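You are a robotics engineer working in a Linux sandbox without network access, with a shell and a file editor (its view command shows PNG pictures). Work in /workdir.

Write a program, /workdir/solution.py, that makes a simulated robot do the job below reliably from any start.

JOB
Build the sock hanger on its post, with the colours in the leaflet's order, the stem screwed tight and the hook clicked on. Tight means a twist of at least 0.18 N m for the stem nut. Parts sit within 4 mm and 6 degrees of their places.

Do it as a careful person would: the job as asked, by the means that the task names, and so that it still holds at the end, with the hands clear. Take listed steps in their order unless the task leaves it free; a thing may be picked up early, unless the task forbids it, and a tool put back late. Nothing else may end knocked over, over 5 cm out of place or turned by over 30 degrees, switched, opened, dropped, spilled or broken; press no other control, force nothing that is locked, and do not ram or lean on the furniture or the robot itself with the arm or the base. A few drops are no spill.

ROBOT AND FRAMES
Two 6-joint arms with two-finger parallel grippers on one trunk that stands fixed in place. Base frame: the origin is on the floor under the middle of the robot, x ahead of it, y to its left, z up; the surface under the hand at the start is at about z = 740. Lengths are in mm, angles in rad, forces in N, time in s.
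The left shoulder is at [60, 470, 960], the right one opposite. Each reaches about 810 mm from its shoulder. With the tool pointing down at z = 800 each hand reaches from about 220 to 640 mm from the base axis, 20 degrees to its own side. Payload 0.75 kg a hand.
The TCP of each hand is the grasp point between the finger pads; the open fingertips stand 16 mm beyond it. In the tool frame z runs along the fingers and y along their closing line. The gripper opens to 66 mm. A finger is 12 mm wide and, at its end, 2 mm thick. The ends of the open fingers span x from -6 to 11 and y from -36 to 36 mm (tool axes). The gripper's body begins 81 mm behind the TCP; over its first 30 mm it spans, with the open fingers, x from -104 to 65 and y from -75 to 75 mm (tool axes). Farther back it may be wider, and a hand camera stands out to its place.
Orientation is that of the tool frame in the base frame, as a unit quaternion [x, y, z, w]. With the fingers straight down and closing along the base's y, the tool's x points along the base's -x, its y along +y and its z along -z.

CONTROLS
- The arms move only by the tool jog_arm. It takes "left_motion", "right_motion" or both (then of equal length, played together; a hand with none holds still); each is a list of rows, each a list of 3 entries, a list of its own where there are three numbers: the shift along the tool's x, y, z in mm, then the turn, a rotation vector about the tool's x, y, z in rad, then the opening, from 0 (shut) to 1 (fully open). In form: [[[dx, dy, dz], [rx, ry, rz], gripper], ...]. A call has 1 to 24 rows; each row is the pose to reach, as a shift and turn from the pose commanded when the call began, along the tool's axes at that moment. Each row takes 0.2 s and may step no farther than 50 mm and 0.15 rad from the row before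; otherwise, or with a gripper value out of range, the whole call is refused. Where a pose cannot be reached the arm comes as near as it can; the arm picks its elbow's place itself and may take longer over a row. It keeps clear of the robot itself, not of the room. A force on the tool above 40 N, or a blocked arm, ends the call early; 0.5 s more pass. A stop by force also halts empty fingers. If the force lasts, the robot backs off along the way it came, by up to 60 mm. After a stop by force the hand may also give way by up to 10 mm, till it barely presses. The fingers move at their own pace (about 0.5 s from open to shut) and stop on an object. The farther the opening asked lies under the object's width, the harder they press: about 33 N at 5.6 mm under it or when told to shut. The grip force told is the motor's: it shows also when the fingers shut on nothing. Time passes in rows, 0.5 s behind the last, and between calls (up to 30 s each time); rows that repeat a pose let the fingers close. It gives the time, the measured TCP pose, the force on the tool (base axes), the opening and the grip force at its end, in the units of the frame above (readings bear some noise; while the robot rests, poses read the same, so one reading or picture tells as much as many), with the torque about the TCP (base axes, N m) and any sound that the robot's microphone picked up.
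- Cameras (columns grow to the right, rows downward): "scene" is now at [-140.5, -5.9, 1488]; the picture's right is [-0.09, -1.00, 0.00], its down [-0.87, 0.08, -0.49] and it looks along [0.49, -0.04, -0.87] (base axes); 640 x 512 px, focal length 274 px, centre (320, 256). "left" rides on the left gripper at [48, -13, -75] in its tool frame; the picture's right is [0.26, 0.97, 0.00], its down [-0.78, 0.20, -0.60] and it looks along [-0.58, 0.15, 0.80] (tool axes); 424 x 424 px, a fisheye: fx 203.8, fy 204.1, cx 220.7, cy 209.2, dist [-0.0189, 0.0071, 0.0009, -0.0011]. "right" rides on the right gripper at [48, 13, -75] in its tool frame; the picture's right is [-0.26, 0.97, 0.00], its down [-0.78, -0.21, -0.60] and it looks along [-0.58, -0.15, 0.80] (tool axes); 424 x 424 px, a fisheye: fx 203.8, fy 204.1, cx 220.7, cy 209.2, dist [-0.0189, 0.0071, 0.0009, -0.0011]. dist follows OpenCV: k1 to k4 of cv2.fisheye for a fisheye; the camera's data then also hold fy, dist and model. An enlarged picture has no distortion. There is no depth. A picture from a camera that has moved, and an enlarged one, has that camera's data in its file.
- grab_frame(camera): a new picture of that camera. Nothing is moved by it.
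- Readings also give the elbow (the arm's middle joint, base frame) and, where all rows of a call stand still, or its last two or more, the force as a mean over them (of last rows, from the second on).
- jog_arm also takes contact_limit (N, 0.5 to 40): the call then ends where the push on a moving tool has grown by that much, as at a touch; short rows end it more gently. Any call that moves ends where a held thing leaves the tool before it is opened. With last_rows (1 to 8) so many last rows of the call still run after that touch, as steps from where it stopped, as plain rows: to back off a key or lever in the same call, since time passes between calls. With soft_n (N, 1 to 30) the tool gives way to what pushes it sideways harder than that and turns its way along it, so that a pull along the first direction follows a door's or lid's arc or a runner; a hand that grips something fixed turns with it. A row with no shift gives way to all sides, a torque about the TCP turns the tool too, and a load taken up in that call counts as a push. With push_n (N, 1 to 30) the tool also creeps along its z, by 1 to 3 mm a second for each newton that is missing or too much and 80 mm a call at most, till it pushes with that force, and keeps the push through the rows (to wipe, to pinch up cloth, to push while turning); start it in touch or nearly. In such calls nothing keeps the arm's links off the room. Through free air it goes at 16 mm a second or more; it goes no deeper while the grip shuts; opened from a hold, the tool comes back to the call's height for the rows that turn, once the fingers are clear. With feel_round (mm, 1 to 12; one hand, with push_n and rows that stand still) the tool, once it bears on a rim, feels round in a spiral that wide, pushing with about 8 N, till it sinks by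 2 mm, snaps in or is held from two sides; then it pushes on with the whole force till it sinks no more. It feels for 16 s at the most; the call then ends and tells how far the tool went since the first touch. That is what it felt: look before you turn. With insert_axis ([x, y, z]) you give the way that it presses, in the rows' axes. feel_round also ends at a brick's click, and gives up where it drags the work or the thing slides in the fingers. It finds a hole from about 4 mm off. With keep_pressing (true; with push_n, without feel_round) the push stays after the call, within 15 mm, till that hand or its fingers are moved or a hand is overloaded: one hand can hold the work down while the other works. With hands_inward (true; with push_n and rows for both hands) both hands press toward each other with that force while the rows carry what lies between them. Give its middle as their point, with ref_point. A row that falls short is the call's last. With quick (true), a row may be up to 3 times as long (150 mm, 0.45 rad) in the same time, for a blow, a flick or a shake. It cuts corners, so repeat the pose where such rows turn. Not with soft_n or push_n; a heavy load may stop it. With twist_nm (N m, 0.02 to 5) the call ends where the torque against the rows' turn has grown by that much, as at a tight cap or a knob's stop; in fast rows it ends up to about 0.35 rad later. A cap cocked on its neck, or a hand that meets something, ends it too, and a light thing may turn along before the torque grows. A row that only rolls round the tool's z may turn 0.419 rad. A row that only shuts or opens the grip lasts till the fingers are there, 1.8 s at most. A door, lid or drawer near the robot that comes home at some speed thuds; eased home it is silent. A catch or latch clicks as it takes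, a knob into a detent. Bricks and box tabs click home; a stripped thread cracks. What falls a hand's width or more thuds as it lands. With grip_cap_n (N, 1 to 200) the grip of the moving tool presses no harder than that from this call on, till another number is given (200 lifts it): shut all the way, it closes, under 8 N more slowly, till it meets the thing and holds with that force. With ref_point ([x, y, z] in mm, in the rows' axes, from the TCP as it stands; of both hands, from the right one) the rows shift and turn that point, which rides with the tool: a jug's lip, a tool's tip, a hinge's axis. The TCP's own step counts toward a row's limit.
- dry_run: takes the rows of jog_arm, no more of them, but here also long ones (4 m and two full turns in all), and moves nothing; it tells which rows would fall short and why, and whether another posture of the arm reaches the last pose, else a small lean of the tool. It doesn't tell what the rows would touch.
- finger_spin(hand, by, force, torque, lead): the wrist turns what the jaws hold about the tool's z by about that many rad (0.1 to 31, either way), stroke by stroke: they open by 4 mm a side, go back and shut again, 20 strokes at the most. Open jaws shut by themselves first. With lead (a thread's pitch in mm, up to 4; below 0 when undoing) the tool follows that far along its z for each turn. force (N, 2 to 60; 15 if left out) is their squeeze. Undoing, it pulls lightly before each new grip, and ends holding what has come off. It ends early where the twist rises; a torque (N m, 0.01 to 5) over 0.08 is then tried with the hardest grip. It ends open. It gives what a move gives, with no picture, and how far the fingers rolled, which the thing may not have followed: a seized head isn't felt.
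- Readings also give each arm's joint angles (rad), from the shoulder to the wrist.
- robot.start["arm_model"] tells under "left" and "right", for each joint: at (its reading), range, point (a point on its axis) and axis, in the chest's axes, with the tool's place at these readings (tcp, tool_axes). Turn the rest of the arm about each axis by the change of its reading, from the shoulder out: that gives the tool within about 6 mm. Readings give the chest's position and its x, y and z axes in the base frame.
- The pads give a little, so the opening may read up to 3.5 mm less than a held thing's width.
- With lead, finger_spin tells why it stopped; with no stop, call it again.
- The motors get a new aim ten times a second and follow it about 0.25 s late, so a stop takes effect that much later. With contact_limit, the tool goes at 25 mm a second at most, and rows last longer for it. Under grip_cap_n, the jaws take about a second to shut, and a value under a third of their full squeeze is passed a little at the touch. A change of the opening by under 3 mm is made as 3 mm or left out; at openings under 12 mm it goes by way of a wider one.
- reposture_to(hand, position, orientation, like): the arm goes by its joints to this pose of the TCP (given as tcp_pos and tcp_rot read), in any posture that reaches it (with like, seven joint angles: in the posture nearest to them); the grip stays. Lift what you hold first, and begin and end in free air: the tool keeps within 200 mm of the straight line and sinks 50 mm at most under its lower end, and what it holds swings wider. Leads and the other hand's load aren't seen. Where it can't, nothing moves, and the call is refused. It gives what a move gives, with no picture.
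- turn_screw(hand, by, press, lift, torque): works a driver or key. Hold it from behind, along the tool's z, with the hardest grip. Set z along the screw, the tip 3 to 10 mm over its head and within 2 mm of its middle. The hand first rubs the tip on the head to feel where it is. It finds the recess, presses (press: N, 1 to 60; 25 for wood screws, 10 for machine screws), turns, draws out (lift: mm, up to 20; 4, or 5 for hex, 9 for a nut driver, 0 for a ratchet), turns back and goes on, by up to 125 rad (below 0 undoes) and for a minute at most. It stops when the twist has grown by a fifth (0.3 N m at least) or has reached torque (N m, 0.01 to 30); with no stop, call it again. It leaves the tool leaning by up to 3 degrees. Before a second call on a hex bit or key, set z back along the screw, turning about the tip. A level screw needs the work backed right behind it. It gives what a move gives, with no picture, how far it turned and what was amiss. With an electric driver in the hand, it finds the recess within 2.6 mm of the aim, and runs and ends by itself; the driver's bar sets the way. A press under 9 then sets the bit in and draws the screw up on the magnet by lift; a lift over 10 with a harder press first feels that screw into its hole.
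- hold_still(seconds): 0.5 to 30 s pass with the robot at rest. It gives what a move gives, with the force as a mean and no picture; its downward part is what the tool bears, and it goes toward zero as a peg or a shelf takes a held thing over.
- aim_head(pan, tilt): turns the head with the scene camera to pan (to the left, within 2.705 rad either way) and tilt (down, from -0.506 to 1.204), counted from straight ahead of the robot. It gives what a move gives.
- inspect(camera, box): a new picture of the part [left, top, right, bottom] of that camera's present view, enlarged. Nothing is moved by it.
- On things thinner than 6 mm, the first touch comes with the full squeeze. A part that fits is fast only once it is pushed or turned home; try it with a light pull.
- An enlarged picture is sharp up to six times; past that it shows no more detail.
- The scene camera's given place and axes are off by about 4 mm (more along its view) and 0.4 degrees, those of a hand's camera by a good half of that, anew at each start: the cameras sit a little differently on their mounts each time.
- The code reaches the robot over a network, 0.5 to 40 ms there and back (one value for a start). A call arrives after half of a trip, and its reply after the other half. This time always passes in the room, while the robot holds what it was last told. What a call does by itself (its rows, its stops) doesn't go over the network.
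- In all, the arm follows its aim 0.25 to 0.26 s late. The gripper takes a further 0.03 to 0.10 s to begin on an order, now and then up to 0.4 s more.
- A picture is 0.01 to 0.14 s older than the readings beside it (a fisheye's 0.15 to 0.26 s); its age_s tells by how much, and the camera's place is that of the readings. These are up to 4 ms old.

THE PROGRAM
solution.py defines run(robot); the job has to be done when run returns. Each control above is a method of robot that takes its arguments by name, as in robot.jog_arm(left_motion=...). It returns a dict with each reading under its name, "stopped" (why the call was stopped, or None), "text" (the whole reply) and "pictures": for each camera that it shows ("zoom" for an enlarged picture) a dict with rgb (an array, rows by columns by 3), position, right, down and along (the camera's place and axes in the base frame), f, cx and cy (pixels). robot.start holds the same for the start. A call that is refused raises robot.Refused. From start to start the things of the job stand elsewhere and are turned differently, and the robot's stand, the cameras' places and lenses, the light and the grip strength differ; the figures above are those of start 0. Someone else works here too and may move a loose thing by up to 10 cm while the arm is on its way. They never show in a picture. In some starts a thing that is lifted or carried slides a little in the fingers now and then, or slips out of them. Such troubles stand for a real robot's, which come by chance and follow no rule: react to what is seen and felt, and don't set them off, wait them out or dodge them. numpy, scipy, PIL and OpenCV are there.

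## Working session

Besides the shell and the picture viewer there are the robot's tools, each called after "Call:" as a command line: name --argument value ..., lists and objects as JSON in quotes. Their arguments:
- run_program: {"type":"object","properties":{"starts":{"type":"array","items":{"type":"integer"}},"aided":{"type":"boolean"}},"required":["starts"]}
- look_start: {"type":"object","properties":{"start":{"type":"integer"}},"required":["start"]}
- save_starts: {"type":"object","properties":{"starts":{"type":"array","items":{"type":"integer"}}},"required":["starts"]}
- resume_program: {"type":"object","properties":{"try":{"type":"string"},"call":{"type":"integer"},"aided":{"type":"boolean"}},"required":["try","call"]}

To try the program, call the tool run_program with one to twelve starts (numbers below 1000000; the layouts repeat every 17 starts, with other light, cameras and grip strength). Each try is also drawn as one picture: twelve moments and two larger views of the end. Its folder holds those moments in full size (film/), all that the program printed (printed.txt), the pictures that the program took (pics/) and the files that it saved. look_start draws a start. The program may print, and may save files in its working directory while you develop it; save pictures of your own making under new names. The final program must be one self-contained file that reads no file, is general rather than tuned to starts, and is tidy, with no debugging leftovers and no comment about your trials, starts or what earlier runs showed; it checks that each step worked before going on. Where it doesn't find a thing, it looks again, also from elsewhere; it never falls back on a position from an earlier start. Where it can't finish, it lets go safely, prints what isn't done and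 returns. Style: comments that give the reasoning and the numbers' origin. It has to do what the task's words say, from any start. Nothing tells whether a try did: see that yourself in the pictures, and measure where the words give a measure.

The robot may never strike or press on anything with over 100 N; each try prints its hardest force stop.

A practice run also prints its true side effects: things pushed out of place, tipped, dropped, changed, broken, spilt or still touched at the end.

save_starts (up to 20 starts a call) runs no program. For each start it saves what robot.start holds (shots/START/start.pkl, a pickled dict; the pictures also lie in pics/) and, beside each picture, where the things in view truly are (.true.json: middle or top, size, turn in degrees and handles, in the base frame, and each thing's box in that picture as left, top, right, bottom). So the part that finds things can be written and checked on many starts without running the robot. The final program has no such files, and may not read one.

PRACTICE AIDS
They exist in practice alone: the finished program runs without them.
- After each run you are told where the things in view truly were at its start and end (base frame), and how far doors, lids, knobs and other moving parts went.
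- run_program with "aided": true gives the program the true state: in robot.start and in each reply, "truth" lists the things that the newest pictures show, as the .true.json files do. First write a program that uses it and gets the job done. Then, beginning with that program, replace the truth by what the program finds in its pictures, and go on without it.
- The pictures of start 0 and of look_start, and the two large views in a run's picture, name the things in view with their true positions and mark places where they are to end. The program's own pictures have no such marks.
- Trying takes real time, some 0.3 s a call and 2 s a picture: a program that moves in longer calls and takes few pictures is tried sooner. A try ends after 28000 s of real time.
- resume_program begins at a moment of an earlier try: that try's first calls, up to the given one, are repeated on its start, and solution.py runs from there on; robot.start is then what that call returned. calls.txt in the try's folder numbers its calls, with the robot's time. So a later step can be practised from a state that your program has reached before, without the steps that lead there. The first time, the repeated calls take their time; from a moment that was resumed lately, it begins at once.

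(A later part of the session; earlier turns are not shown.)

Call:
run_program --starts '[374,375,376,377,378,379,380,381,382,383,384,385]'

```text
start 374: the program ran to its end; ended at 1502 s after 1008 calls; force stops 0; side effects: none; picture: runs/043_start374/film.png
truly, at the start (base frame, mm): blue peg arm middle [375.0, 234.0, 785.0], turned -5.0 degrees; green peg arm middle [382.0, -327.0, 785.0], turned -5.0 degrees; yellow peg arm middle [383.0, 322.0, 785.0], turned -5.0 degrees; pink peg arm middle [374.0, -415.0, 785.0], turned -5.0 degrees; blue peg arm middle [386.0, -283.0, 785.0], turned -5.0 degrees; green peg arm middle [379.0, 278.0, 785.0], turned -5.0 degrees; yellow peg arm middle [378.0, -371.0, 785.0], turned -5.0 degrees; pink peg arm middle [372.0, 190.0, 785.0], turned -5.0 degrees; locking disc middle [576.0, 58.0, 749.0], turned -144.0 degrees; stem nut middle [301.0, -145.0, 754.0], turned 4.0 degrees; swivel hook middle [652.0, -121.0, 747.0], turned -64.0 degrees; eight-sided hub middle [430.0, 0.0, 831.0], turned -90.0 degrees; arm rack middle [355.0, -347.0, 774.0], turned -95.0 degrees; arm rack middle [352.0, 258.0, 774.0], turned -95.0 degrees; peg board middle [515.0, -310.0, 751.0], turned -90.0 degrees
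truly, at the end (base frame, mm): blue peg arm middle [432.0, 96.0, 799.0], turned 89.0 degrees; green peg arm middle [496.0, -70.0, 799.0], turned -46.0 degrees; yellow peg arm middle [334.0, 2.0, 799.0], turned 178.0 degrees; pink peg arm middle [360.0, -66.0, 799.0], turned -137.0 degrees; blue peg arm middle [427.0, -96.0, 799.0], turned -92.0 degrees; green peg arm middle [364.0, 70.0, 799.0], turned 134.0 degrees; yellow peg arm middle [526.0, -2.0, 799.0], turned -1.0 degrees; pink peg arm middle [500.0, 66.0, 799.0], turned 44.0 degrees; locking disc middle [430.0, 0.0, 846.0], turned -134.0 degrees; stem nut middle [430.0, 0.0, 888.0], turned -76.0 degrees; swivel hook middle [430.0, 0.0, 952.0], turned 89.0 degrees; arm rack middle [356.0, -346.0, 774.0], turned -95.0 degrees; arm rack middle [355.0, 258.0, 774.0], turned -95.0 degrees; peg board middle [515.0, -310.0, 751.0], turned -90.0 degrees
The stem nut is down, and tightened with 0.32 N m.
The sock hanger is built.

start 375: the program ran to its end; ended at 1467 s after 962 calls; force stops 0; side effects: none; picture: runs/043_start375/film.png
truly, at the start (base frame, mm): blue peg arm middle [355.0, 268.0, 785.0], turned 0.0 degrees; green peg arm middle [380.0, -337.0, 785.0], turned 31.0 degrees; yellow peg arm middle [354.0, 356.0, 785.0], turned 0.0 degrees; pink peg arm middle [424.0, -413.0, 785.0], turned 31.0 degrees; blue peg arm middle [357.0, -299.0, 785.0], turned 31.0 degrees; green peg arm middle [354.0, 312.0, 785.0], turned 0.0 degrees; yellow peg arm middle [402.0, -375.0, 785.0], turned 31.0 degrees; pink peg arm middle [355.0, 224.0, 785.0], turned 0.0 degrees; locking disc middle [524.0, 317.0, 749.0], turned 51.0 degrees; stem nut middle [318.0, -123.0, 754.0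], turned -171.0 degrees; swivel hook middle [553.0, -116.0, 747.0], turned -89.0 degrees; arm rack middle [329.0, 290.0, 774.0], turned -90.0 degrees; eight-sided hub middle [480.0, 0.0, 831.0], turned -90.0 degrees; arm rack middle [369.0, -369.0, 774.0], turned -59.0 degrees; peg board middle [565.0, -310.0, 751.0], turned -90.0 degrees
truly, at the end (base frame, mm): blue peg arm middle [482.0, 96.0, 799.0], turned 89.0 degrees; green peg arm middle [547.0, -70.0, 799.0], turned -46.0 degrees; yellow peg arm middle [384.0, 2.0, 799.0], turned 179.0 degrees; pink peg arm middle [410.0, -67.0, 799.0], turned -136.0 degrees; blue peg arm middle [478.0, -96.0, 799.0], turned -91.0 degrees; green peg arm middle [413.0, 69.0, 799.0], turned 134.0 degrees; yellow peg arm middle [576.0, -2.0, 799.0], turned -1.0 degrees; pink peg arm middle [550.0, 66.0, 799.0], turned 44.0 degrees; locking disc middle [480.0, 0.0, 846.0], turned -57.0 degrees; stem nut middle [480.0, 0.0, 888.0], turned -163.0 degrees; swivel hook middle [480.0, 0.0, 952.0], turned -180.0 degrees; arm rack middle [373.0, -368.0, 774.0], turned -60.0 degrees; arm rack middle [332.0, 287.0, 774.0], turned -89.0 degrees; peg board middle [565.0, -310.0, 751.0], turned -90.0 degrees
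Trying again, since the disc has slid in the fingers.
The stem nut is down, and tightened with 0.58 N m.
The sock hanger is built.

start 376: the program ran to its end; ended at 1411 s after 927 calls; force stops 0; side effects: none; picture: runs/043_start376/film.png
truly, at the start (base frame, mm): blue peg arm middle [337.0, 134.0, 785.0], turned -1.0 degrees; green peg arm middle [350.0, -435.0, 785.0], turned 15.0 degrees; yellow peg arm middle [340.0, 221.0, 785.0], turned -1.0 degrees; pink peg arm middle [373.0, -520.0, 785.0], turned 15.0 degrees; blue peg arm middle [339.0, -392.0, 785.0], turned 15.0 degrees; green peg arm middle [338.0, 177.0, 785.0], turned -1.0 degrees; yellow peg arm middle [361.0, -477.0, 785.0], turned 15.0 degrees; pink peg arm middle [336.0, 89.0, 785.0], turned -1.0 degrees; locking disc middle [566.0, 158.0, 749.0], turned 89.0 degrees; stem nut middle [293.0, -272.0, 754.0], turned 0.0 degrees; swivel hook middle [520.0, -223.0, 749.0], turned 39.0 degrees; arm rack middle [312.0, 156.0, 774.0], turned -91.0 degrees; eight-sided hub middle [430.0, -100.0, 831.0], turned -90.0 degrees
truly, at the end (base frame, mm): blue peg arm middle [432.0, -4.0, 799.0], turned 89.0 degrees; green peg arm middle [497.0, -169.0, 799.0], turned -46.0 degrees; yellow peg arm middle [526.0, -102.0, 799.0], turned -1.0 degrees; pink peg arm middle [360.0, -166.0, 799.0], turned -136.0 degrees; blue peg arm middle [428.0, -196.0, 799.0], turned -91.0 degrees; green peg arm middle [363.0, -31.0, 799.0], turned 134.0 degrees; yellow peg arm middle [334.0, -98.0, 799.0], turned 179.0 degrees; pink peg arm middle [499.0, -33.0, 799.0], turned 44.0 degrees; locking disc middle [429.0, -100.0, 846.0], turned 72.0 degrees; stem nut middle [430.0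, -100.0, 888.0], turned 169.0 degrees; swivel hook middle [430.0, -100.0, 952.0], turned 91.0 degrees; arm rack middle [338.0, -462.0, 774.0], turned -76.0 degrees; peg board middle [509.0, -331.0, 751.0], turned -102.0 degrees; arm rack middle [313.0, 156.0, 774.0], turned -92.0 degrees; eight-sided hub middle [430.0, -100.0, 831.0], turned -91.0 degrees
Trying again, since the yellow peg arm has slid in the fingers.
The stem nut is down, and tightened with 0.32 N m.
The sock hanger is built.

start 377: the program ran to its end; ended at 1381 s after 918 calls; force stops 0; side effects: none; picture: runs/043_start377/film.png
truly, at the start (base frame, mm): blue peg arm middle [509.0, 304.0, 785.0], turned 36.0 degrees; green peg arm middle [474.0, -286.0, 785.0], turned -3.0 degrees; yellow peg arm middle [458.0, 375.0, 785.0], turned 36.0 degrees; pink peg arm middle [470.0, -373.0, 785.0], turned -3.0 degrees; blue peg arm middle [477.0, -242.0, 785.0], turned -3.0 degrees; green peg arm middle [483.0, 339.0, 785.0], turned 36.0 degrees; yellow peg arm middle [472.0, -330.0, 785.0], turned -3.0 degrees; pink peg arm middle [535.0, 268.0, 785.0], turned 36.0 degrees; locking disc middle [386.0, -39.0, 749.0], turned 41.0 degrees; stem nut middle [725.0, -416.0, 754.0], turned 66.0 degrees; swivel hook middle [522.0, -158.0, 747.0], turned -103.0 degrees; eight-sided hub middle [530.0, -50.0, 831.0], turned -90.0 degrees; arm rack middle [448.0, -306.0, 774.0], turned -93.0 degrees; arm rack middle [476.0, 306.0, 774.0], turned -54.0 degrees
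truly, at the end (base frame, mm): blue peg arm middle [533.0, 46.0, 799.0], turned 88.0 degrees; green peg arm middle [596.0, -120.0, 799.0], turned -47.0 degrees; yellow peg arm middle [626.0, -53.0, 799.0], turned -2.0 degrees; pink peg arm middle [460.0, -116.0, 799.0], turned -137.0 degrees; blue peg arm middle [527.0, -146.0, 799.0], turned -92.0 degrees; green peg arm middle [464.0, 20.0, 799.0], turned 133.0 degrees; yellow peg arm middle [434.0, -47.0, 799.0], turned 178.0 degrees; pink peg arm middle [600.0, 16.0, 799.0], turned 43.0 degrees; locking disc middle [531.0, -50.0, 846.0], turned -170.0 degrees; stem nut middle [530.0, -50.0, 888.0], turned 147.0 degrees; swivel hook middle [530.0, -50.0, 952.0], turned 159.0 degrees; arm rack middle [452.0, -304.0, 774.0], turned -93.0 degrees; arm rack middle [474.0, 308.0, 774.0], turned -55.0 degrees
The stem nut is down, and tightened with 0.37 N m.
The sock hanger is built.

start 378: the program ran to its end; ended at 1533 s after 997 calls; force stops 0; side effects: none; picture: runs/043_start378/film.png
truly, at the start (base frame, mm): blue peg arm middle [417.0, 259.0, 785.0], turned 4.0 degrees; green peg arm middle [363.0, -227.0, 785.0], turned 15.0 degrees; yellow peg arm middle [411.0, 347.0, 785.0], turned 4.0 degrees; pink peg arm middle [387.0, -312.0, 785.0], turned 15.0 degrees; blue peg arm middle [352.0, -184.0, 785.0], turned 15.0 degrees; green peg arm middle [414.0, 303.0, 785.0], turned 4.0 degrees; yellow peg arm middle [375.0, -269.0, 785.0], turned 15.0 degrees; pink peg arm middle [420.0, 215.0, 785.0], turned 4.0 degrees; locking disc middle [563.0, 191.0, 749.0], turned 75.0 degrees; stem nut middle [406.0, -121.0, 754.0], turned 173.0 degrees; swivel hook middle [532.0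, -397.0, 747.0], turned 134.0 degrees; arm rack middle [344.0, -255.0, 774.0], turned -75.0 degrees; eight-sided hub middle [480.0, 50.0, 831.0], turned -90.0 degrees; arm rack middle [390.0, 279.0, 774.0], turned -86.0 degrees; peg board middle [565.0, -260.0, 751.0], turned -90.0 degrees
truly, at the end (base frame, mm): blue peg arm middle [482.0, 146.0, 799.0], turned 89.0 degrees; green peg arm middle [547.0, -20.0, 799.0], turned -46.0 degrees; yellow peg arm middle [576.0, 48.0, 799.0], turned -1.0 degrees; pink peg arm middle [410.0, -17.0, 799.0], turned -136.0 degrees; blue peg arm middle [478.0, -46.0, 799.0], turned -91.0 degrees; green peg arm middle [413.0, 119.0, 799.0], turned 134.0 degrees; yellow peg arm middle [384.0, 52.0, 799.0], turned 179.0 degrees; pink peg arm middle [549.0, 116.0, 799.0], turned 44.0 degrees; locking disc middle [480.0, 50.0, 846.0], turned 77.0 degrees; stem nut middle [480.0, 50.0, 888.0], turned -90.0 degrees; swivel hook middle [480.0, 50.0, 952.0], turned 180.0 degrees; arm rack middle [395.0, 288.0, 774.0], turned -85.0 degrees; arm rack middle [347.0, -254.0, 774.0], turned -75.0 degrees; peg board middle [565.0, -260.0, 751.0], turned -90.0 degrees
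Trying again, since the green peg arm has slid in the fingers.
The stem nut is down, and tightened with 0.58 N m.
The sock hanger is built.

start 379: the program ran to its end; ended at 1509 s after 992 calls; force stops 0; side effects: none; picture: runs/043_start379/film.png
truly, at the start (base frame, mm): blue peg arm middle [440.0, 337.0, 785.0], turned -25.0 degrees; green peg arm middle [408.0, -252.0, 785.0], turned -3.0 degrees; yellow peg arm middle [477.0, 417.0, 785.0], turned -25.0 degrees; pink peg arm middle [403.0, -340.0, 785.0], turned -3.0 degrees; blue peg arm middle [411.0, -208.0, 785.0], turned -3.0 degrees; green peg arm middle [459.0, 377.0, 785.0], turned -25.0 degrees; yellow peg arm middle [405.0, -296.0, 785.0], turned -3.0 degrees; pink peg arm middle [421.0, 297.0, 785.0], turned -25.0 degrees; locking disc middle [590.0, 183.0, 749.0], turned 163.0 degrees; stem nut middle [637.0, -377.0, 754.0], turned -96.0 degrees; swivel hook middle [481.0, -127.0, 747.0], turned 91.0 degrees; arm rack middle [381.0, -272.0, 774.0], turned -93.0 degrees; eight-sided hub middle [530.0, 50.0, 831.0], turned -90.0 degrees; arm rack middle [426.0, 368.0, 774.0], turned -115.0 degrees; peg board middle [615.0, -260.0, 751.0], turned -90.0 degrees
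truly, at the end (base frame, mm): blue peg arm middle [532.0, 146.0, 799.0], turned 89.0 degrees; green peg arm middle [597.0, -19.0, 799.0], turned -46.0 degrees; yellow peg arm middle [434.0, 52.0, 799.0], turned 179.0 degrees; pink peg arm middle [460.0, -17.0, 799.0], turned -136.0 degrees; blue peg arm middle [528.0, -46.0, 799.0], turned -91.0 degrees; green peg arm middle [463.0, 119.0, 799.0], turned 134.0 degrees; yellow peg arm middle [626.0, 48.0, 799.0], turned -1.0 degrees; pink peg arm middle [599.0, 117.0, 799.0], turned 44.0 degrees; locking disc middle [530.0, 50.0, 846.0], turned 154.0 degrees; stem nut middle [530.0, 50.0, 888.0], turned -97.0 degrees; swivel hook middle [530.0, 50.0, 952.0], turned 160.0 degrees; arm rack middle [429.0, 365.0, 774.0], turned -116.0 degrees; arm rack middle [386.0, -271.0, 774.0], turned -93.0 degrees; peg board middle [615.0, -260.0, 751.0], turned -90.0 degrees
The stem nut is down, and tightened with 0.48 N m.
The sock hanger is built.

start 380: the program ran to its end; ended at 1757 s after 1175 calls; force stops 0; side effects: none; picture: runs/043_start380/film.png
truly, at the start (base frame, mm): blue peg arm middle [416.0, 215.0, 785.0], turned -6.0 degrees; green peg arm middle [415.0, -342.0, 785.0], turned -5.0 degrees; yellow peg arm middle [425.0, 302.0, 785.0], turned -6.0 degrees; pink peg arm middle [407.0, -430.0, 785.0], turned -5.0 degrees; blue peg arm middle [419.0, -298.0, 785.0], turned -5.0 degrees; green peg arm middle [421.0, 258.0, 785.0], turned -6.0 degrees; yellow peg arm middle [411.0, -386.0, 785.0], turned -5.0 degrees; pink peg arm middle [412.0, 171.0, 785.0], turned -6.0 degrees; locking disc middle [612.0, 243.0, 749.0], turned 113.0 degrees; stem nut middle [484.0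, -156.0, 754.0], turned 3.0 degrees; swivel hook middle [609.0, -213.0, 747.0], turned 80.0 degrees; eight-sided hub middle [480.0, 0.0, 831.0], turned -90.0 degrees; arm rack middle [393.0, 239.0, 774.0], turned -96.0 degrees; arm rack middle [388.0, -362.0, 774.0], turned -95.0 degrees
truly, at the end (base frame, mm): blue peg arm middle [482.0, 96.0, 799.0], turned 89.0 degrees; green peg arm middle [546.0, -70.0, 799.0], turned -46.0 degrees; yellow peg arm middle [576.0, -2.0, 799.0], turned -1.0 degrees; pink peg arm middle [410.0, -67.0, 799.0], turned -136.0 degrees; blue peg arm middle [477.0, -96.0, 799.0], turned -91.0 degrees; green peg arm middle [413.0, 69.0, 799.0], turned 134.0 degrees; yellow peg arm middle [384.0, 2.0, 799.0], turned 179.0 degrees; pink peg arm middle [550.0, 66.0, 799.0], turned 44.0 degrees; locking disc middle [480.0, 1.0, 846.0], turned 79.0 degrees; stem nut middle [480.0, 0.0, 888.0], turned 169.0 degrees; swivel hook middle [480.0, 0.0, 952.0], turned 89.0 degrees; arm rack middle [389.0, -359.0, 774.0], turned -96.0 degrees; arm rack middle [392.0, 250.0, 774.0], turned -95.0 degrees; peg board middle [645.0, -338.0, 751.0], turned -57.0 degrees
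Trying again, since the pink peg arm is not all the way down.
The stem nut is down, and tightened with 0.50 N m.
The sock hanger is built.

start 381: the program ran to its end; ended at 1390 s after 902 calls; force stops 0; side effects: none; picture: runs/043_start381/film.png
truly, at the start (base frame, mm): blue peg arm middle [446.0, 342.0, 785.0], turned 22.0 degrees; green peg arm middle [367.0, -245.0, 785.0], turned 10.0 degrees; yellow peg arm middle [413.0, 423.0, 785.0], turned 22.0 degrees; pink peg arm middle [383.0, -332.0, 785.0], turned 10.0 degrees; blue peg arm middle [359.0, -202.0, 785.0], turned 10.0 degrees; green peg arm middle [429.0, 383.0, 785.0], turned 22.0 degrees; yellow peg arm middle [375.0, -289.0, 785.0], turned 10.0 degrees; pink peg arm middle [462.0, 301.0, 785.0], turned 22.0 degrees; locking disc middle [596.0, 165.0, 749.0], turned -121.0 degrees; stem nut middle [614.0, -59.0, 754.0], turned 161.0 degrees; swivel hook middle [532.0, -312.0, 753.0], turned -39.0 degrees; arm rack middle [346.0, -272.0, 774.0], turned -80.0 degrees; eight-sided hub middle [480.0, 50.0, 831.0], turned -90.0 degrees; arm rack middle [414.0, 353.0, 774.0], turned -68.0 degrees; peg board middle [582.0, -232.0, 751.0], turned -108.0 degrees
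truly, at the end (base frame, mm): blue peg arm middle [483.0, 146.0, 799.0], turned 89.0 degrees; green peg arm middle [546.0, -20.0, 799.0], turned -46.0 degrees; yellow peg arm middle [576.0, 47.0, 799.0], turned -1.0 degrees; pink peg arm middle [410.0, -16.0, 799.0], turned -136.0 degrees; blue peg arm middle [477.0, -46.0, 799.0], turned -91.0 degrees; green peg arm middle [414.0, 120.0, 799.0], turned 134.0 degrees; yellow peg arm middle [384.0, 52.0, 799.0], turned 179.0 degrees; pink peg arm middle [550.0, 116.0, 799.0], turned 44.0 degrees; locking disc middle [480.0, 50.0, 846.0], turned -152.0 degrees; stem nut middle [480.0, 50.0, 888.0], turned -124.0 degrees; swivel hook middle [480.0, 50.0, 952.0], turned 110.0 degrees; arm rack middle [415.0, 354.0, 774.0], turned -68.0 degrees; arm rack middle [349.0, -268.0, 774.0], turned -80.0 degrees; peg board middle [582.0, -232.0, 751.0], turned -108.0 degrees
The stem nut is down, and tightened with 0.62 N m.
The sock hanger is built.

start 382: the program ran to its end; ended at 1651 s after 1135 calls; force stops 0; side effects: none; picture: runs/043_start382/film.png
truly, at the start (base frame, mm): blue peg arm middle [443.0, 234.0, 785.0], turned 3.0 degrees; green peg arm middle [442.0, -320.0, 785.0], turned 20.0 degrees; yellow peg arm middle [438.0, 322.0, 785.0], turned 3.0 degrees; pink peg arm middle [472.0, -403.0, 785.0], turned 20.0 degrees; blue peg arm middle [427.0, -279.0, 785.0], turned 20.0 degrees; green peg arm middle [441.0, 278.0, 785.0], turned 3.0 degrees; yellow peg arm middle [457.0, -362.0, 785.0], turned 20.0 degrees; pink peg arm middle [446.0, 190.0, 785.0], turned 3.0 degrees; locking disc middle [717.0, 340.0, 749.0], turned -150.0 degrees; stem nut middle [647.0,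 73.0, 754.0], turned -157.0 degrees; swivel hook middle [483.0, -215.0, 747.0], turned -117.0 degrees; eight-sided hub middle [530.0, 0.0, 831.0], turned -90.0 degrees; arm rack middle [416.0, 255.0, 774.0], turned -87.0 degrees; arm rack middle [425.0, -349.0, 774.0], turned -70.0 degrees
truly, at the end (base frame, mm): blue peg arm middle [530.0, 96.0, 799.0], turned 90.0 degrees; green peg arm middle [598.0, -68.0, 799.0], turned -45.0 degrees; yellow peg arm middle [627.0, 0.0, 799.0], turned 0.0 degrees; pink peg arm middle [462.0, -68.0, 799.0], turned -135.0 degrees; blue peg arm middle [530.0, -96.0, 799.0], turned -90.0 degrees; green peg arm middle [462.0, 68.0, 799.0], turned 135.0 degrees; yellow peg arm middle [434.0, 0.0, 799.0], turned 180.0 degrees; pink peg arm middle [598.0, 68.0, 799.0], turned 45.0 degrees; locking disc middle [717.0, 340.0, 749.0], turned -150.0 degrees; stem nut middle [568.0, 464.0, 754.0], turned -120.0 degrees; swivel hook middle [484.0, -561.0, 747.0], turned -101.0 degrees; arm rack middle [428.0, -347.0, 774.0], turned -70.0 degrees; arm rack middle [418.0, 254.0, 774.0], turned -87.0 degrees; peg board middle [615.0, -310.0, 751.0], turned -90.0 degrees
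Trying again, since the pink peg arm is not all the way down.
Trying again, since the pink peg arm is not all the way down.
Trying again, since the pink peg arm is not all the way down.
Trying again, since the pink peg arm is not all the way down.
Trying again, since the pink peg arm is not all the way down.
Giving up, since the pink peg arm is not all the way down.
Not done: pink peg arm, disc, stem nut, hook

start 383: the program ran to its end; ended at 1423 s after 936 calls; force stops 0; side effects: none; picture: runs/043_start383/film.png
truly, at the start (base frame, mm): blue peg arm middle [400.0, 193.0, 785.0], turned 27.0 degrees; green peg arm middle [407.0, -284.0, 785.0], turned -14.0 degrees; yellow peg arm middle [361.0, 272.0, 785.0], turned 27.0 degrees; pink peg arm middle [386.0, -370.0, 785.0], turned -14.0 degrees; blue peg arm middle [418.0, -242.0, 785.0], turned -14.0 degrees; green peg arm middle [381.0, 232.0, 785.0], turned 27.0 degrees; yellow peg arm middle [397.0, -327.0, 785.0], turned -14.0 degrees; pink peg arm middle [420.0, 154.0, 785.0], turned 27.0 degrees; locking disc middle [542.0, 262.0, 749.0], turned 73.0 degrees; stem nut middle [416.0, -490.0, 754.0], turned 43.0 degrees; swivel hook middle [694.0, -259.0, 747.0], turned 130.0 degrees; arm rack middle [367.0, 201.0, 774.0], turned -63.0 degrees; eight-sided hub middle [480.0, -50.0, 831.0], turned -90.0 degrees; arm rack middle [377.0, -299.0, 774.0], turned -104.0 degrees
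truly, at the end (base frame, mm): blue peg arm middle [482.0, 46.0, 799.0], turned 89.0 degrees; green peg arm middle [546.0, -120.0, 799.0], turned -46.0 degrees; yellow peg arm middle [384.0, -48.0, 799.0], turned 179.0 degrees; pink peg arm middle [410.0, -117.0, 799.0], turned -136.0 degrees; blue peg arm middle [478.0, -146.0, 799.0], turned -91.0 degrees; green peg arm middle [414.0, 19.0, 799.0], turned 134.0 degrees; yellow peg arm middle [576.0, -53.0, 799.0], turned -1.0 degrees; pink peg arm middle [550.0, 16.0, 799.0], turned 44.0 degrees; locking disc middle [479.0, -51.0, 846.0], turned 66.0 degrees; stem nut middle [480.0, -50.0, 888.0], turned 167.0 degrees; swivel hook middle [480.0, -50.0, 952.0], turned -160.0 degrees; arm rack middle [380.0, -300.0, 774.0], turned -103.0 degrees; peg board middle [565.0, -360.0, 751.0], turned -90.0 degrees; arm rack middle [369.0, 197.0, 774.0], turned -65.0 degrees
The stem nut is down, and tightened with 0.51 N m.
The sock hanger is built.

start 384: the program ran to its end; ended at 1809 s after 1202 calls; force stops 0; side effects: none; picture: runs/043_start384/film.png
truly, at the start (base frame, mm): blue peg arm middle [425.0, 284.0, 785.0], turned 6.0 degrees; green peg arm middle [351.0, -315.0, 785.0], turned -2.0 degrees; yellow peg arm middle [416.0, 371.0, 785.0], turned 6.0 degrees; pink peg arm middle [348.0, -403.0, 785.0], turned -2.0 degrees; blue peg arm middle [353.0, -271.0, 785.0], turned -2.0 degrees; green peg arm middle [421.0, 328.0, 785.0], turned 6.0 degrees; yellow peg arm middle [350.0, -359.0, 785.0], turned -2.0 degrees; pink peg arm middle [429.0, 240.0, 785.0], turned 6.0 degrees; locking disc middle [539.0, 67.0, 749.0], turned 26.0 degrees; stem nut middle [534.0,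 -447.0, 754.0], turned 63.0 degrees; swivel hook middle [290.0, -162.0, 747.0], turned 129.0 degrees; eight-sided hub middle [430.0, 0.0, 831.0], turned -90.0 degrees; arm rack middle [397.0, 303.0, 774.0], turned -84.0 degrees; arm rack middle [325.0, -336.0, 774.0], turned -92.0 degrees; peg board middle [515.0, -310.0, 751.0], turned -90.0 degrees
truly, at the end (base frame, mm): blue peg arm middle [432.0, 96.0, 799.0], turned 89.0 degrees; green peg arm middle [496.0, -70.0, 799.0], turned -46.0 degrees; yellow peg arm middle [334.0, 3.0, 799.0], turned 179.0 degrees; pink peg arm middle [360.0, -66.0, 799.0], turned -136.0 degrees; blue peg arm middle [427.0, -96.0, 799.0], turned -91.0 degrees; green peg arm middle [364.0, 70.0, 799.0], turned 134.0 degrees; yellow peg arm middle [526.0, -2.0, 799.0], turned -1.0 degrees; pink peg arm middle [500.0, 66.0, 799.0], turned 44.0 degrees; locking disc middle [430.0, 0.0, 846.0], turned -61.0 degrees; stem nut middle [430.0, 0.0, 888.0], turned 165.0 degrees; swivel hook middle [430.0, 0.0, 952.0], turned 90.0 degrees; arm rack middle [327.0, -337.0, 774.0], turned -91.0 degrees; arm rack middle [399.0, 303.0, 774.0], turned -84.0 degrees; peg board middle [515.0, -310.0, 751.0], turned -90.0 degrees
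Trying again, since the yellow peg arm has slid in the fingers.
Trying again, since the right hand is hemmed in.
Trying again, since the yellow peg arm could not be gripped.
The stem nut is down, and tightened with 0.49 N m.
The sock hanger is built.

start 385: the program ran to its end; ended at 807 s after 522 calls; force stops 0; side effects: none; picture: runs/043_start385/film.png
truly, at the start (base frame, mm): blue peg arm middle [361.0, 306.0, 785.0], turned -1.0 degrees; green peg arm middle [360.0, -264.0, 785.0], turned -2.0 degrees; yellow peg arm middle [362.0, 394.0, 785.0], turned -1.0 degrees; pink peg arm middle [357.0, -352.0, 785.0], turned -2.0 degrees; blue peg arm middle [361.0, -220.0, 785.0], turned -2.0 degrees; green peg arm middle [361.0, 350.0, 785.0], turned -1.0 degrees; yellow peg arm middle [358.0, -308.0, 785.0], turned -2.0 degrees; pink peg arm middle [361.0, 262.0, 785.0], turned -1.0 degrees; locking disc middle [615.0, 296.0, 749.0], turned -81.0 degrees; stem nut middle [314.0, -405.0, 754.0], turned 112.0 degrees; swivel hook middle [572.0, -201.0, 753.0], turned 87.0 degrees; eight-sided hub middle [480.0, 50.0, 831.0], turned -90.0 degrees; arm rack middle [336.0, 329.0, 774.0], turned -91.0 degrees; arm rack middle [333.0, -285.0, 774.0], turned -92.0 degrees
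truly, at the end (base frame, mm): blue peg arm middle [398.0, 429.0, 781.0], turned 146.0 degrees; green peg arm middle [573.0, 394.0, 776.0], turned 11.0 degrees; yellow peg arm middle [532.0, 456.0, 776.0], turned 56.0 degrees; pink peg arm middle [357.0, -352.0, 785.0], turned -3.0 degrees; blue peg arm middle [559.0, 322.0, 776.0], turned -34.0 degrees; green peg arm middle [384.0, 356.0, 785.0], turned -168.0 degrees; yellow peg arm middle [359.0, -308.0, 785.0], turned -3.0 degrees; pink peg arm middle [356.0, 363.0, 785.0], turned 10.0 degrees; locking disc middle [647.0, 446.0, 749.0], turned -66.0 degrees; stem nut middle [314.0, -405.0, 754.0], turned 112.0 degrees; swivel hook middle [563.0, -409.0, 747.0], turned -84.0 degrees; arm rack middle [319.0, 423.0, 774.0], turned -80.0 degrees; eight-sided hub middle [479.0, 375.0, 807.0], turned -34.0 degrees; arm rack middle [335.0, -285.0, 774.0], turned -93.0 degrees
Trying again, since the cameras do not find the yellow peg arm over its seat.
Trying again, since the yellow peg arm has slid in the fingers.
Trying again, since the hub is not on its post.
Trying again, since the hub is not on its post.
Trying again, since the hub is not on its post.
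Giving up, since the hub is not on its post.
Not done: yellow peg arm, pink peg arm, yellow peg arm, pink peg arm, disc, stem nut, hook
```

```bash
cd /workdir; ls runs/043_start385 runs/043_start385/film; ls runs/043_start385/pics | wc -l; head -5 runs/043_start385/calls.txt; awk '{print $3}' runs/043_start385/calls.txt | sort | uniq -c | head
```

```text
runs/043_start385:
calls.txt
film
film.png
pics
printed.txt
solution.py

runs/043_start385/film:
00_0s.png
01_43s.png
02_67s.png
03_99s.png
04_144s.png
05_189s.png
06_262s.png
07_327s.png
08_455s.png
09_631s.png
10_706s.png
11_807s.png
250
1 0.8 s reposture_to
2 0.8 s dry_run
3 4.0 s jog_arm
4 4.8 s reposture_to
5 4.8 s dry_run
    522 s
```

View /workdir/runs/043_start385/film.png

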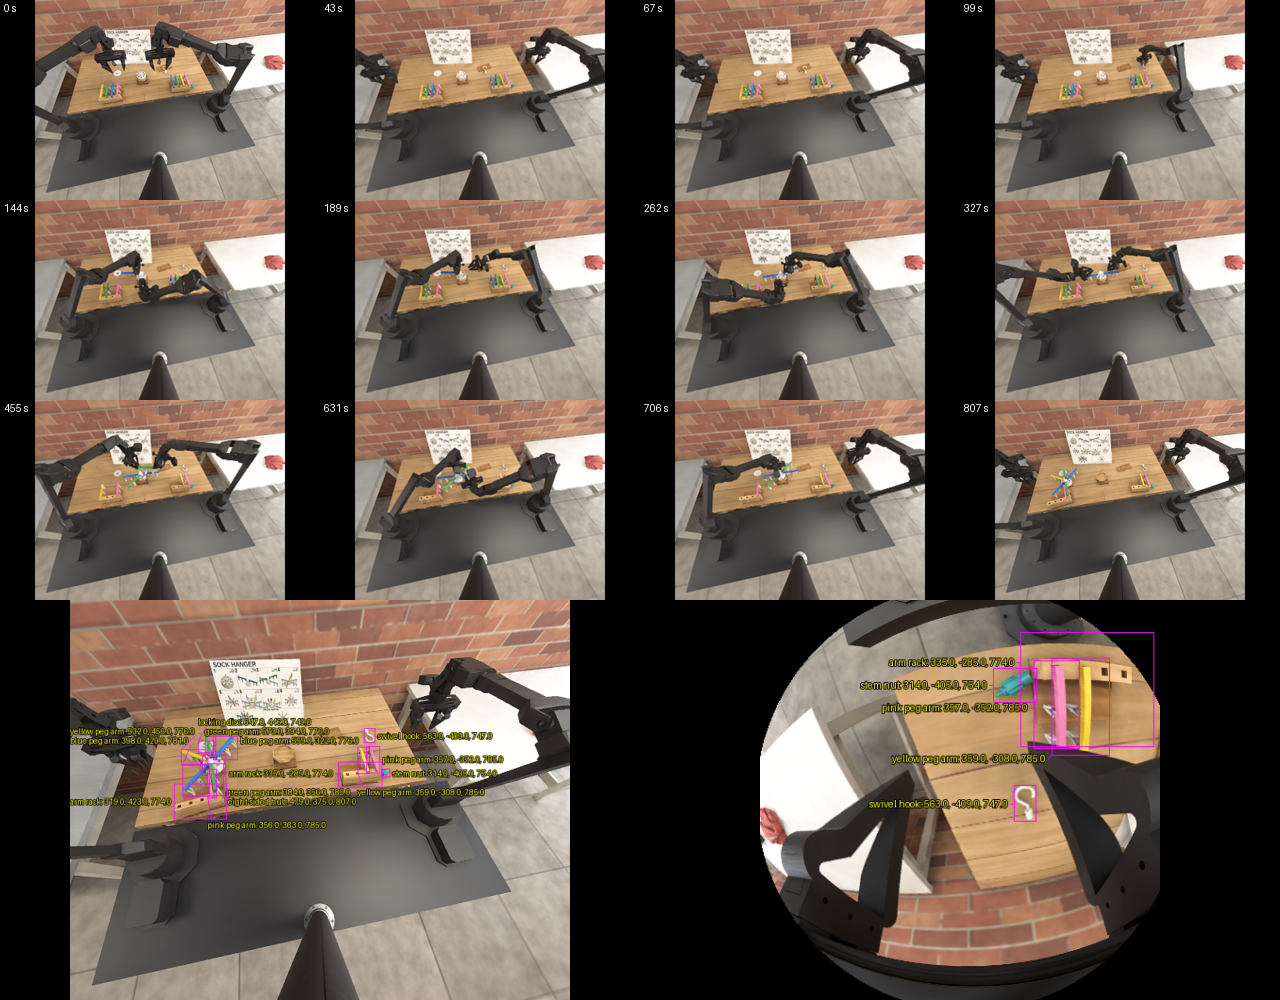

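```bash
cd /workdir; awk '$2>470 && $2<760' runs/043_start385/calls.txt | cut -c1-60 | awk '{printf "%s:%s:%s ", $1,$2,substr($4,1,4)}'; echo; ls runs/043_start385/pics | grep png | tail -50 | tr '\n' ' '; cat dev/mont.py; cat dev/spy.py
```

```text
311:472.3:jog_ 312:473.3:hold 313:473.4:insp 314:473.4:insp 315:476.1:jog_ 316:476.9:repo 317:477.6:repo 318:478.4:repo 319:479.2:repo 320:480.2:hold 321:480.2:insp 322:480.3:insp 323:481.6:dry_ 324:487.0:jog_ 325:489.1:jog_ 326:490.2:hold 327:490.2:insp 328:492.4:repo 329:493.2:repo 330:494.0:repo 331:494.7:repo 332:496.3:jog_ 333:498.2:jog_ 334:501.6:jog_ 335:503.2:jog_ 336:504.3:hold 337:504.3:insp 338:504.4:insp 339:507.9:jog_ 340:509.2:jog_ 341:511.4:jog_ 342:512.4:hold 343:512.4:insp 344:512.5:insp 345:521.4:dry_ 346:526.4:jog_ 347:526.4:insp 348:526.5:dry_ 349:527.8:jog_ 350:527.9:insp 351:530.1:jog_ 352:532.1:jog_ 353:533.4:jog_ 354:533.4:insp 355:535.4:jog_ 356:535.4:insp 357:537.2:jog_ 358:537.4:dry_ 359:541.1:jog_ 360:542.2:dry_ 361:543.3:jog_ 362:544.4:hold 363:544.4:insp 364:544.5:insp 365:546.9:jog_ 366:547.7:repo 367:548.4:repo 368:549.2:repo 369:549.9:repo 370:551.0:hold 371:551.0:insp 372:551.0:insp 373:552.4:dry_ 374:557.8:jog_ 375:561.1:jog_ 376:562.2:hold 377:562.2:insp 378:565.4:jog_ 379:566.1:repo 380:566.9:repo 381:567.6:repo 382:568.4:repo 383:569.4:hold 384:569.5:insp 385:569.5:insp 386:571.4:dry_ 387:576.8:jog_ 388:582.1:jog_ 389:586.8:jog_ 390:587.9:hold 391:587.9:insp 392:590.0:repo 393:590.8:repo 394:591.5:repo 395:592.3:repo 396:594.0:jog_ 397:596.0:jog_ 398:599.3:jog_ 399:600.3:jog_ 400:601.3:hold 401:601.3:insp 402:601.4:insp 403:606.2:dry_ 404:611.6:jog_ 405:612.7:hold 406:612.7:insp 407:612.8:insp 408:616.7:dry_ 409:620.3:jog_ 410:621.3:hold 411:621.4:insp 412:621.4:insp 413:626.9:jog_ 414:631.0:jog_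 415:631.1:dry_ 416:636.5:jog_ 417:637.2:jog_ 418:637.3:dry_ 419:639.0:jog_ 420:639.6:dry_ 421:643.4:jog_ 422:644.4:hold 423:644.5:insp 424:644.5:insp 425:650.6:dry_ 426:655.9:jog_ 427:661.3:jog_ 428:662.0:jog_ 429:663.0:hold 430:663.1:insp 431:663.1:insp 432:669.0:dry_ 433:674.5:jog_ 434:679.8:jog_ 435:684.1:jog_ 436:685.2:hold 437:685.2:insp 438:685.2:insp 439:691.7:hold 440:693.7:jog_ 441:695.0:jog_ 442:697.2:jog_ 443:697.3:dry_ 444:702.6:jog_ 445:703.8:jog_ 446:704.0:dry_ 447:705.9:jog_ 448:706.7:dry_ 449:710.5:jog_ 450:711.5:hold 451:711.5:insp 452:711.6:insp 453:714.1:hold 454:716.1:jog_ 455:717.4:jog_ 456:719.6:jog_ 457:719.6:dry_ 458:723.2:jog_ 459:723.7:dry_ 460:726.8:jog_ 461:729.0:jog_ 462:730.3:jog_ 463:732.5:jog_ 464:732.5:dry_ 465:737.3:jog_ 466:737.3:insp 467:738.0:dry_ 468:741.4:jog_ 469:741.4:insp 470:741.5:dry_ 471:742.8:jog_ 472:742.9:insp 473:745.1:hold 474:746.2:jog_ 475:748.4:jog_ 476:749.7:jog_ 477:751.9:jog_ 478:751.9:dry_ 479:755.5:jog_ 480:755.6:dry_ 481:756.9:jog_ 482:757.0:insp 483:757.8:dry_ 
328_zoom.png 336_zoom.png 339_zoom.png 354_zoom.png 355_zoom.png 363_zoom.png 364_zoom.png 369_zoom.png 379_zoom.png 380_zoom.png 386_zoom.png 387_zoom.png 390_zoom.png 393_zoom.png 397_zoom.png 400_zoom.png 407_zoom.png 408_zoom.png 415_zoom.png 416_zoom.png 421_zoom.png 429_zoom.png 430_zoom.png 436_zoom.png 447_zoom.png 448_zoom.png 452_zoom.png 453_zoom.png 457_zoom.png 458_zoom.png 470_zoom.png 471_zoom.png 477_zoom.png 478_zoom.png 485_zoom.png 486_zoom.png 500_zoom.png 501_zoom.png 515_zoom.png 518_zoom.png 521_zoom.png 532_zoom.png 535_zoom.png 538_zoom.png 548_zoom.png 551_zoom.png 554_zoom.png 565_zoom.png 568_zoom.png 571_zoom.png import sys, cv2, numpy as np
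# usage: mont.py out cols scale files...
out,cols,sc=sys.argv[1],int(sys.argv[2]),float(sys.argv[3])
ims=[]
for f in sys.argv[4:]:
    im=cv2.imread(f); im=cv2.resize(im,None,fx=sc,fy=sc,interpolation=cv2.INTER_AREA if sc<1 else cv2.INTER_CUBIC)
    cv2.putText(im,f.split('/')[-1][:-4],(3,12),0,0.4,(0,255,255),1); ims.append(im)
H=max(i.shape[0] for i in ims);W=max(i.shape[1] for i in ims)
rows=(len(ims)+cols-1)//cols
g=np.zeros((rows*H,cols*W,3),np.uint8)
for k,i in enumerate(ims): g[k//cols*H:k//cols*H+i.shape[0],k%cols*W:k%cols*W+i.shape[1]]=i
cv2.imwrite(out,g)


# ---- development logging ----
import pickle, traceback
np.set_printoptions(precision=2, suppress=True, linewidth=200)
LOG = []
def note(tag, **k): LOG.append(dict(tag=tag, **k))
def pack(v):
    d = {k: x for k, x in v.__dict__.items() if k not in ('smooth', '_likeness', 'hiders')}
    d['own'] = [(WORLD[0].hands[int(norm(WORLD[0].hands[1].at - T) < 1e-6)].width, T) for _, T in v.hiders]
    d['rgb'] = v.rgb.astype(np.uint8)
    return d
def fmt(d): return '%s mm %s deg' % (np.round(d[:3], 2), np.round(d[3:] / DEG, 2))
def save(): pickle.dump(LOG, open('log.pkl', 'wb'))
WORLD = []
SAY = open('say.txt', 'w', 1)
def say(*a): print('%4.0f' % WORLD[0].link.reply['time_s'], *a, file=SAY)
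def gname(g):
    z = g.T[:3, 2]; p = apply(g.T, [3, 0, 10]); return '[%.0f,%.0f/%+.0f%s]' % (p[0], p[2], np.arctan2(z[0], -z[2]) / DEG, 't' if g.T[0, 0] < 0 else 'o')
class Counted:
    """Counts the robot's calls, so that a try can be resumed."""
    def __init__(s, robot, start=None, n=0): s.robot, s.start, s.Refused, s.n = robot, start or robot.start, robot.Refused, n
    def __getattr__(s, name):
        def call(**k):
            r = getattr(s.robot, name)(**k); s.n += 1
            if name not in ('inspect', 'grab_frame'): s.last = s.n
            return r
        return call
HAND_KEYS = ('errors', 'fix', 'lead', 'command', 'opening', 'seat', 'mount')
def snap(W, label, **more):
    R = W.link.robot
    start = {k: v for k, v in R.start.items() if k not in ('pictures', 'text', 'truth')}
    start['pictures'] = {c: {**p, 'rgb': np.shape(p['rgb'])} for c, p in R.start['pictures'].items()}
    note('snap', label=label, call=R.n, start=start, head_fix=W.head_fix, more=more, time=W.link.reply['time_s'],
         heard=W.link.heard, things=[(t.name, t.T, t.held, t.mounted, t.racked, t.plan and t.plan.spot) for t in W.things],
         hands=[({k: np.copy(getattr(h, k)) if getattr(h, k) is not None else None for k in HAND_KEYS}, h.load and W.things.index(h.load), h.grasp and dict(h.grasp.__dict__)) for h in W.hands])
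    save()
def restore(robot, S):
    start = dict(S['start']); start['pictures'] = {c: {**p, 'rgb': np.zeros(p['rgb'], np.uint8)} for c, p in start['pictures'].items()}
    W = World(Counted(robot, start, S['call'])); WORLD.append(W); W.head_fix = S['head_fix']; W.surveyed = True
    W.link.heard = S.get('heard', '')
    for t, row in zip(W.things, S['things']):
        assert t.name == row[0]
        t.T, t.held, t.mounted = row[1:4]
        if len(row) > 4: t.plan = Plan(0, None, None, row[5])
        if t in W.arms and (row[4] is False or not isinstance(row[4], (bool, type(None)))): t.racked, t.rests = False, LOOSE_ARM_RESTS
    for h, (d, load, grasp) in zip(W.hands, S['hands']):
        h.__dict__.update(d); h.opening = float(h.opening); h.load = load and W.things[load]; h.grasp = grasp and Grasp(**grasp)
    W.link.call('hold_still', seconds=0.5)
    return W
```

```bash
cd /workdir; P=runs/043_start385/pics; python3 dev/mont.py pics/m.png 6 0.36 $(ls $P/*.png | tail -42 | head -36); python3 -c "
import cv2; print(cv2.imread('/workdir/pics/m.png').shape)"
```

```text
(1104, 1380, 3)
```

View /workdir/pics/m.png

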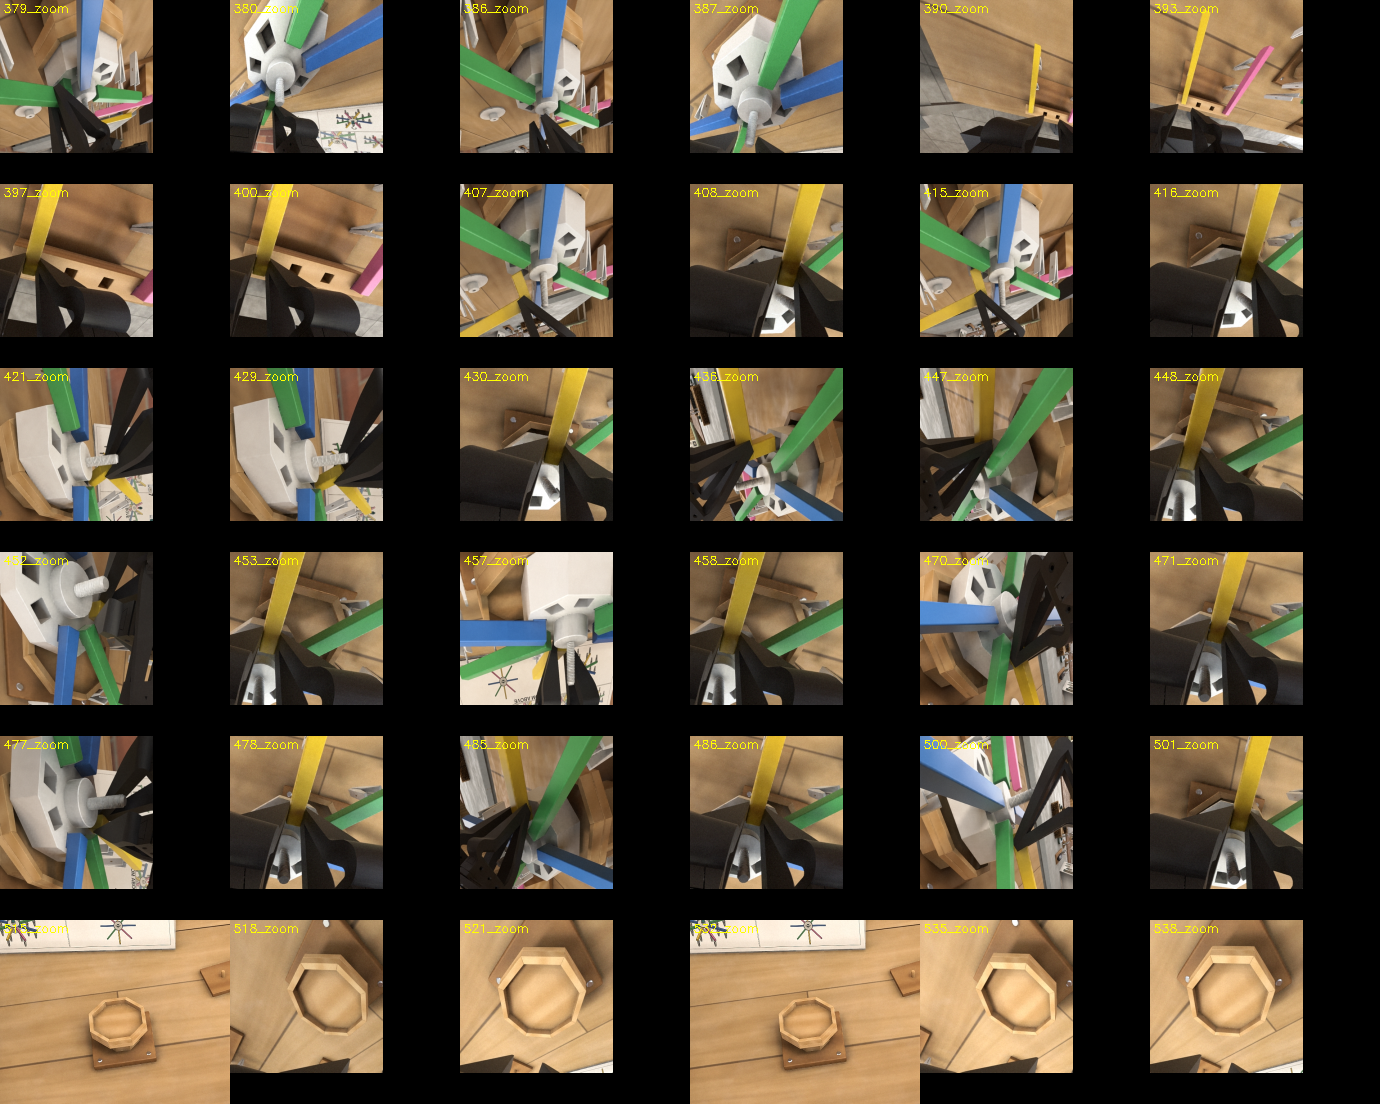

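```bash
cd /workdir; P=runs/043_start382/pics; ls $P/*.png | wc -l; ls $P | grep png | sed 's/_zoom.png//' | sort -n | tail -75 | tr '\n' ' '; python3 dev/mont.py pics/m.png 6 0.5 $(ls $P | grep png | sort -n | tail -24 | sed "s|^|$P/|"); python3 -c "
import cv2; print(cv2.imread('/workdir/pics/m.png').shape)"
```

```text
276
900 906 907 917 918 919 920 923 924 931 932 939 940 949 950 956 957 966 967 975 976 986 987 988 989 991 992 999 1000 1009 1010 1019 1020 1030 1031 1040 1041 1050 1051 1061 1062 1063 1064 1066 1067 1074 1075 1085 1086 1095 1096 1102 1103 1112 1113 1121 1122 1132 1133 1134 1135 1137 1138 1146 1147 1156 1157 1166 1167 1176 1177 1186 1187 1193 1194 (1024, 1920, 3)
```

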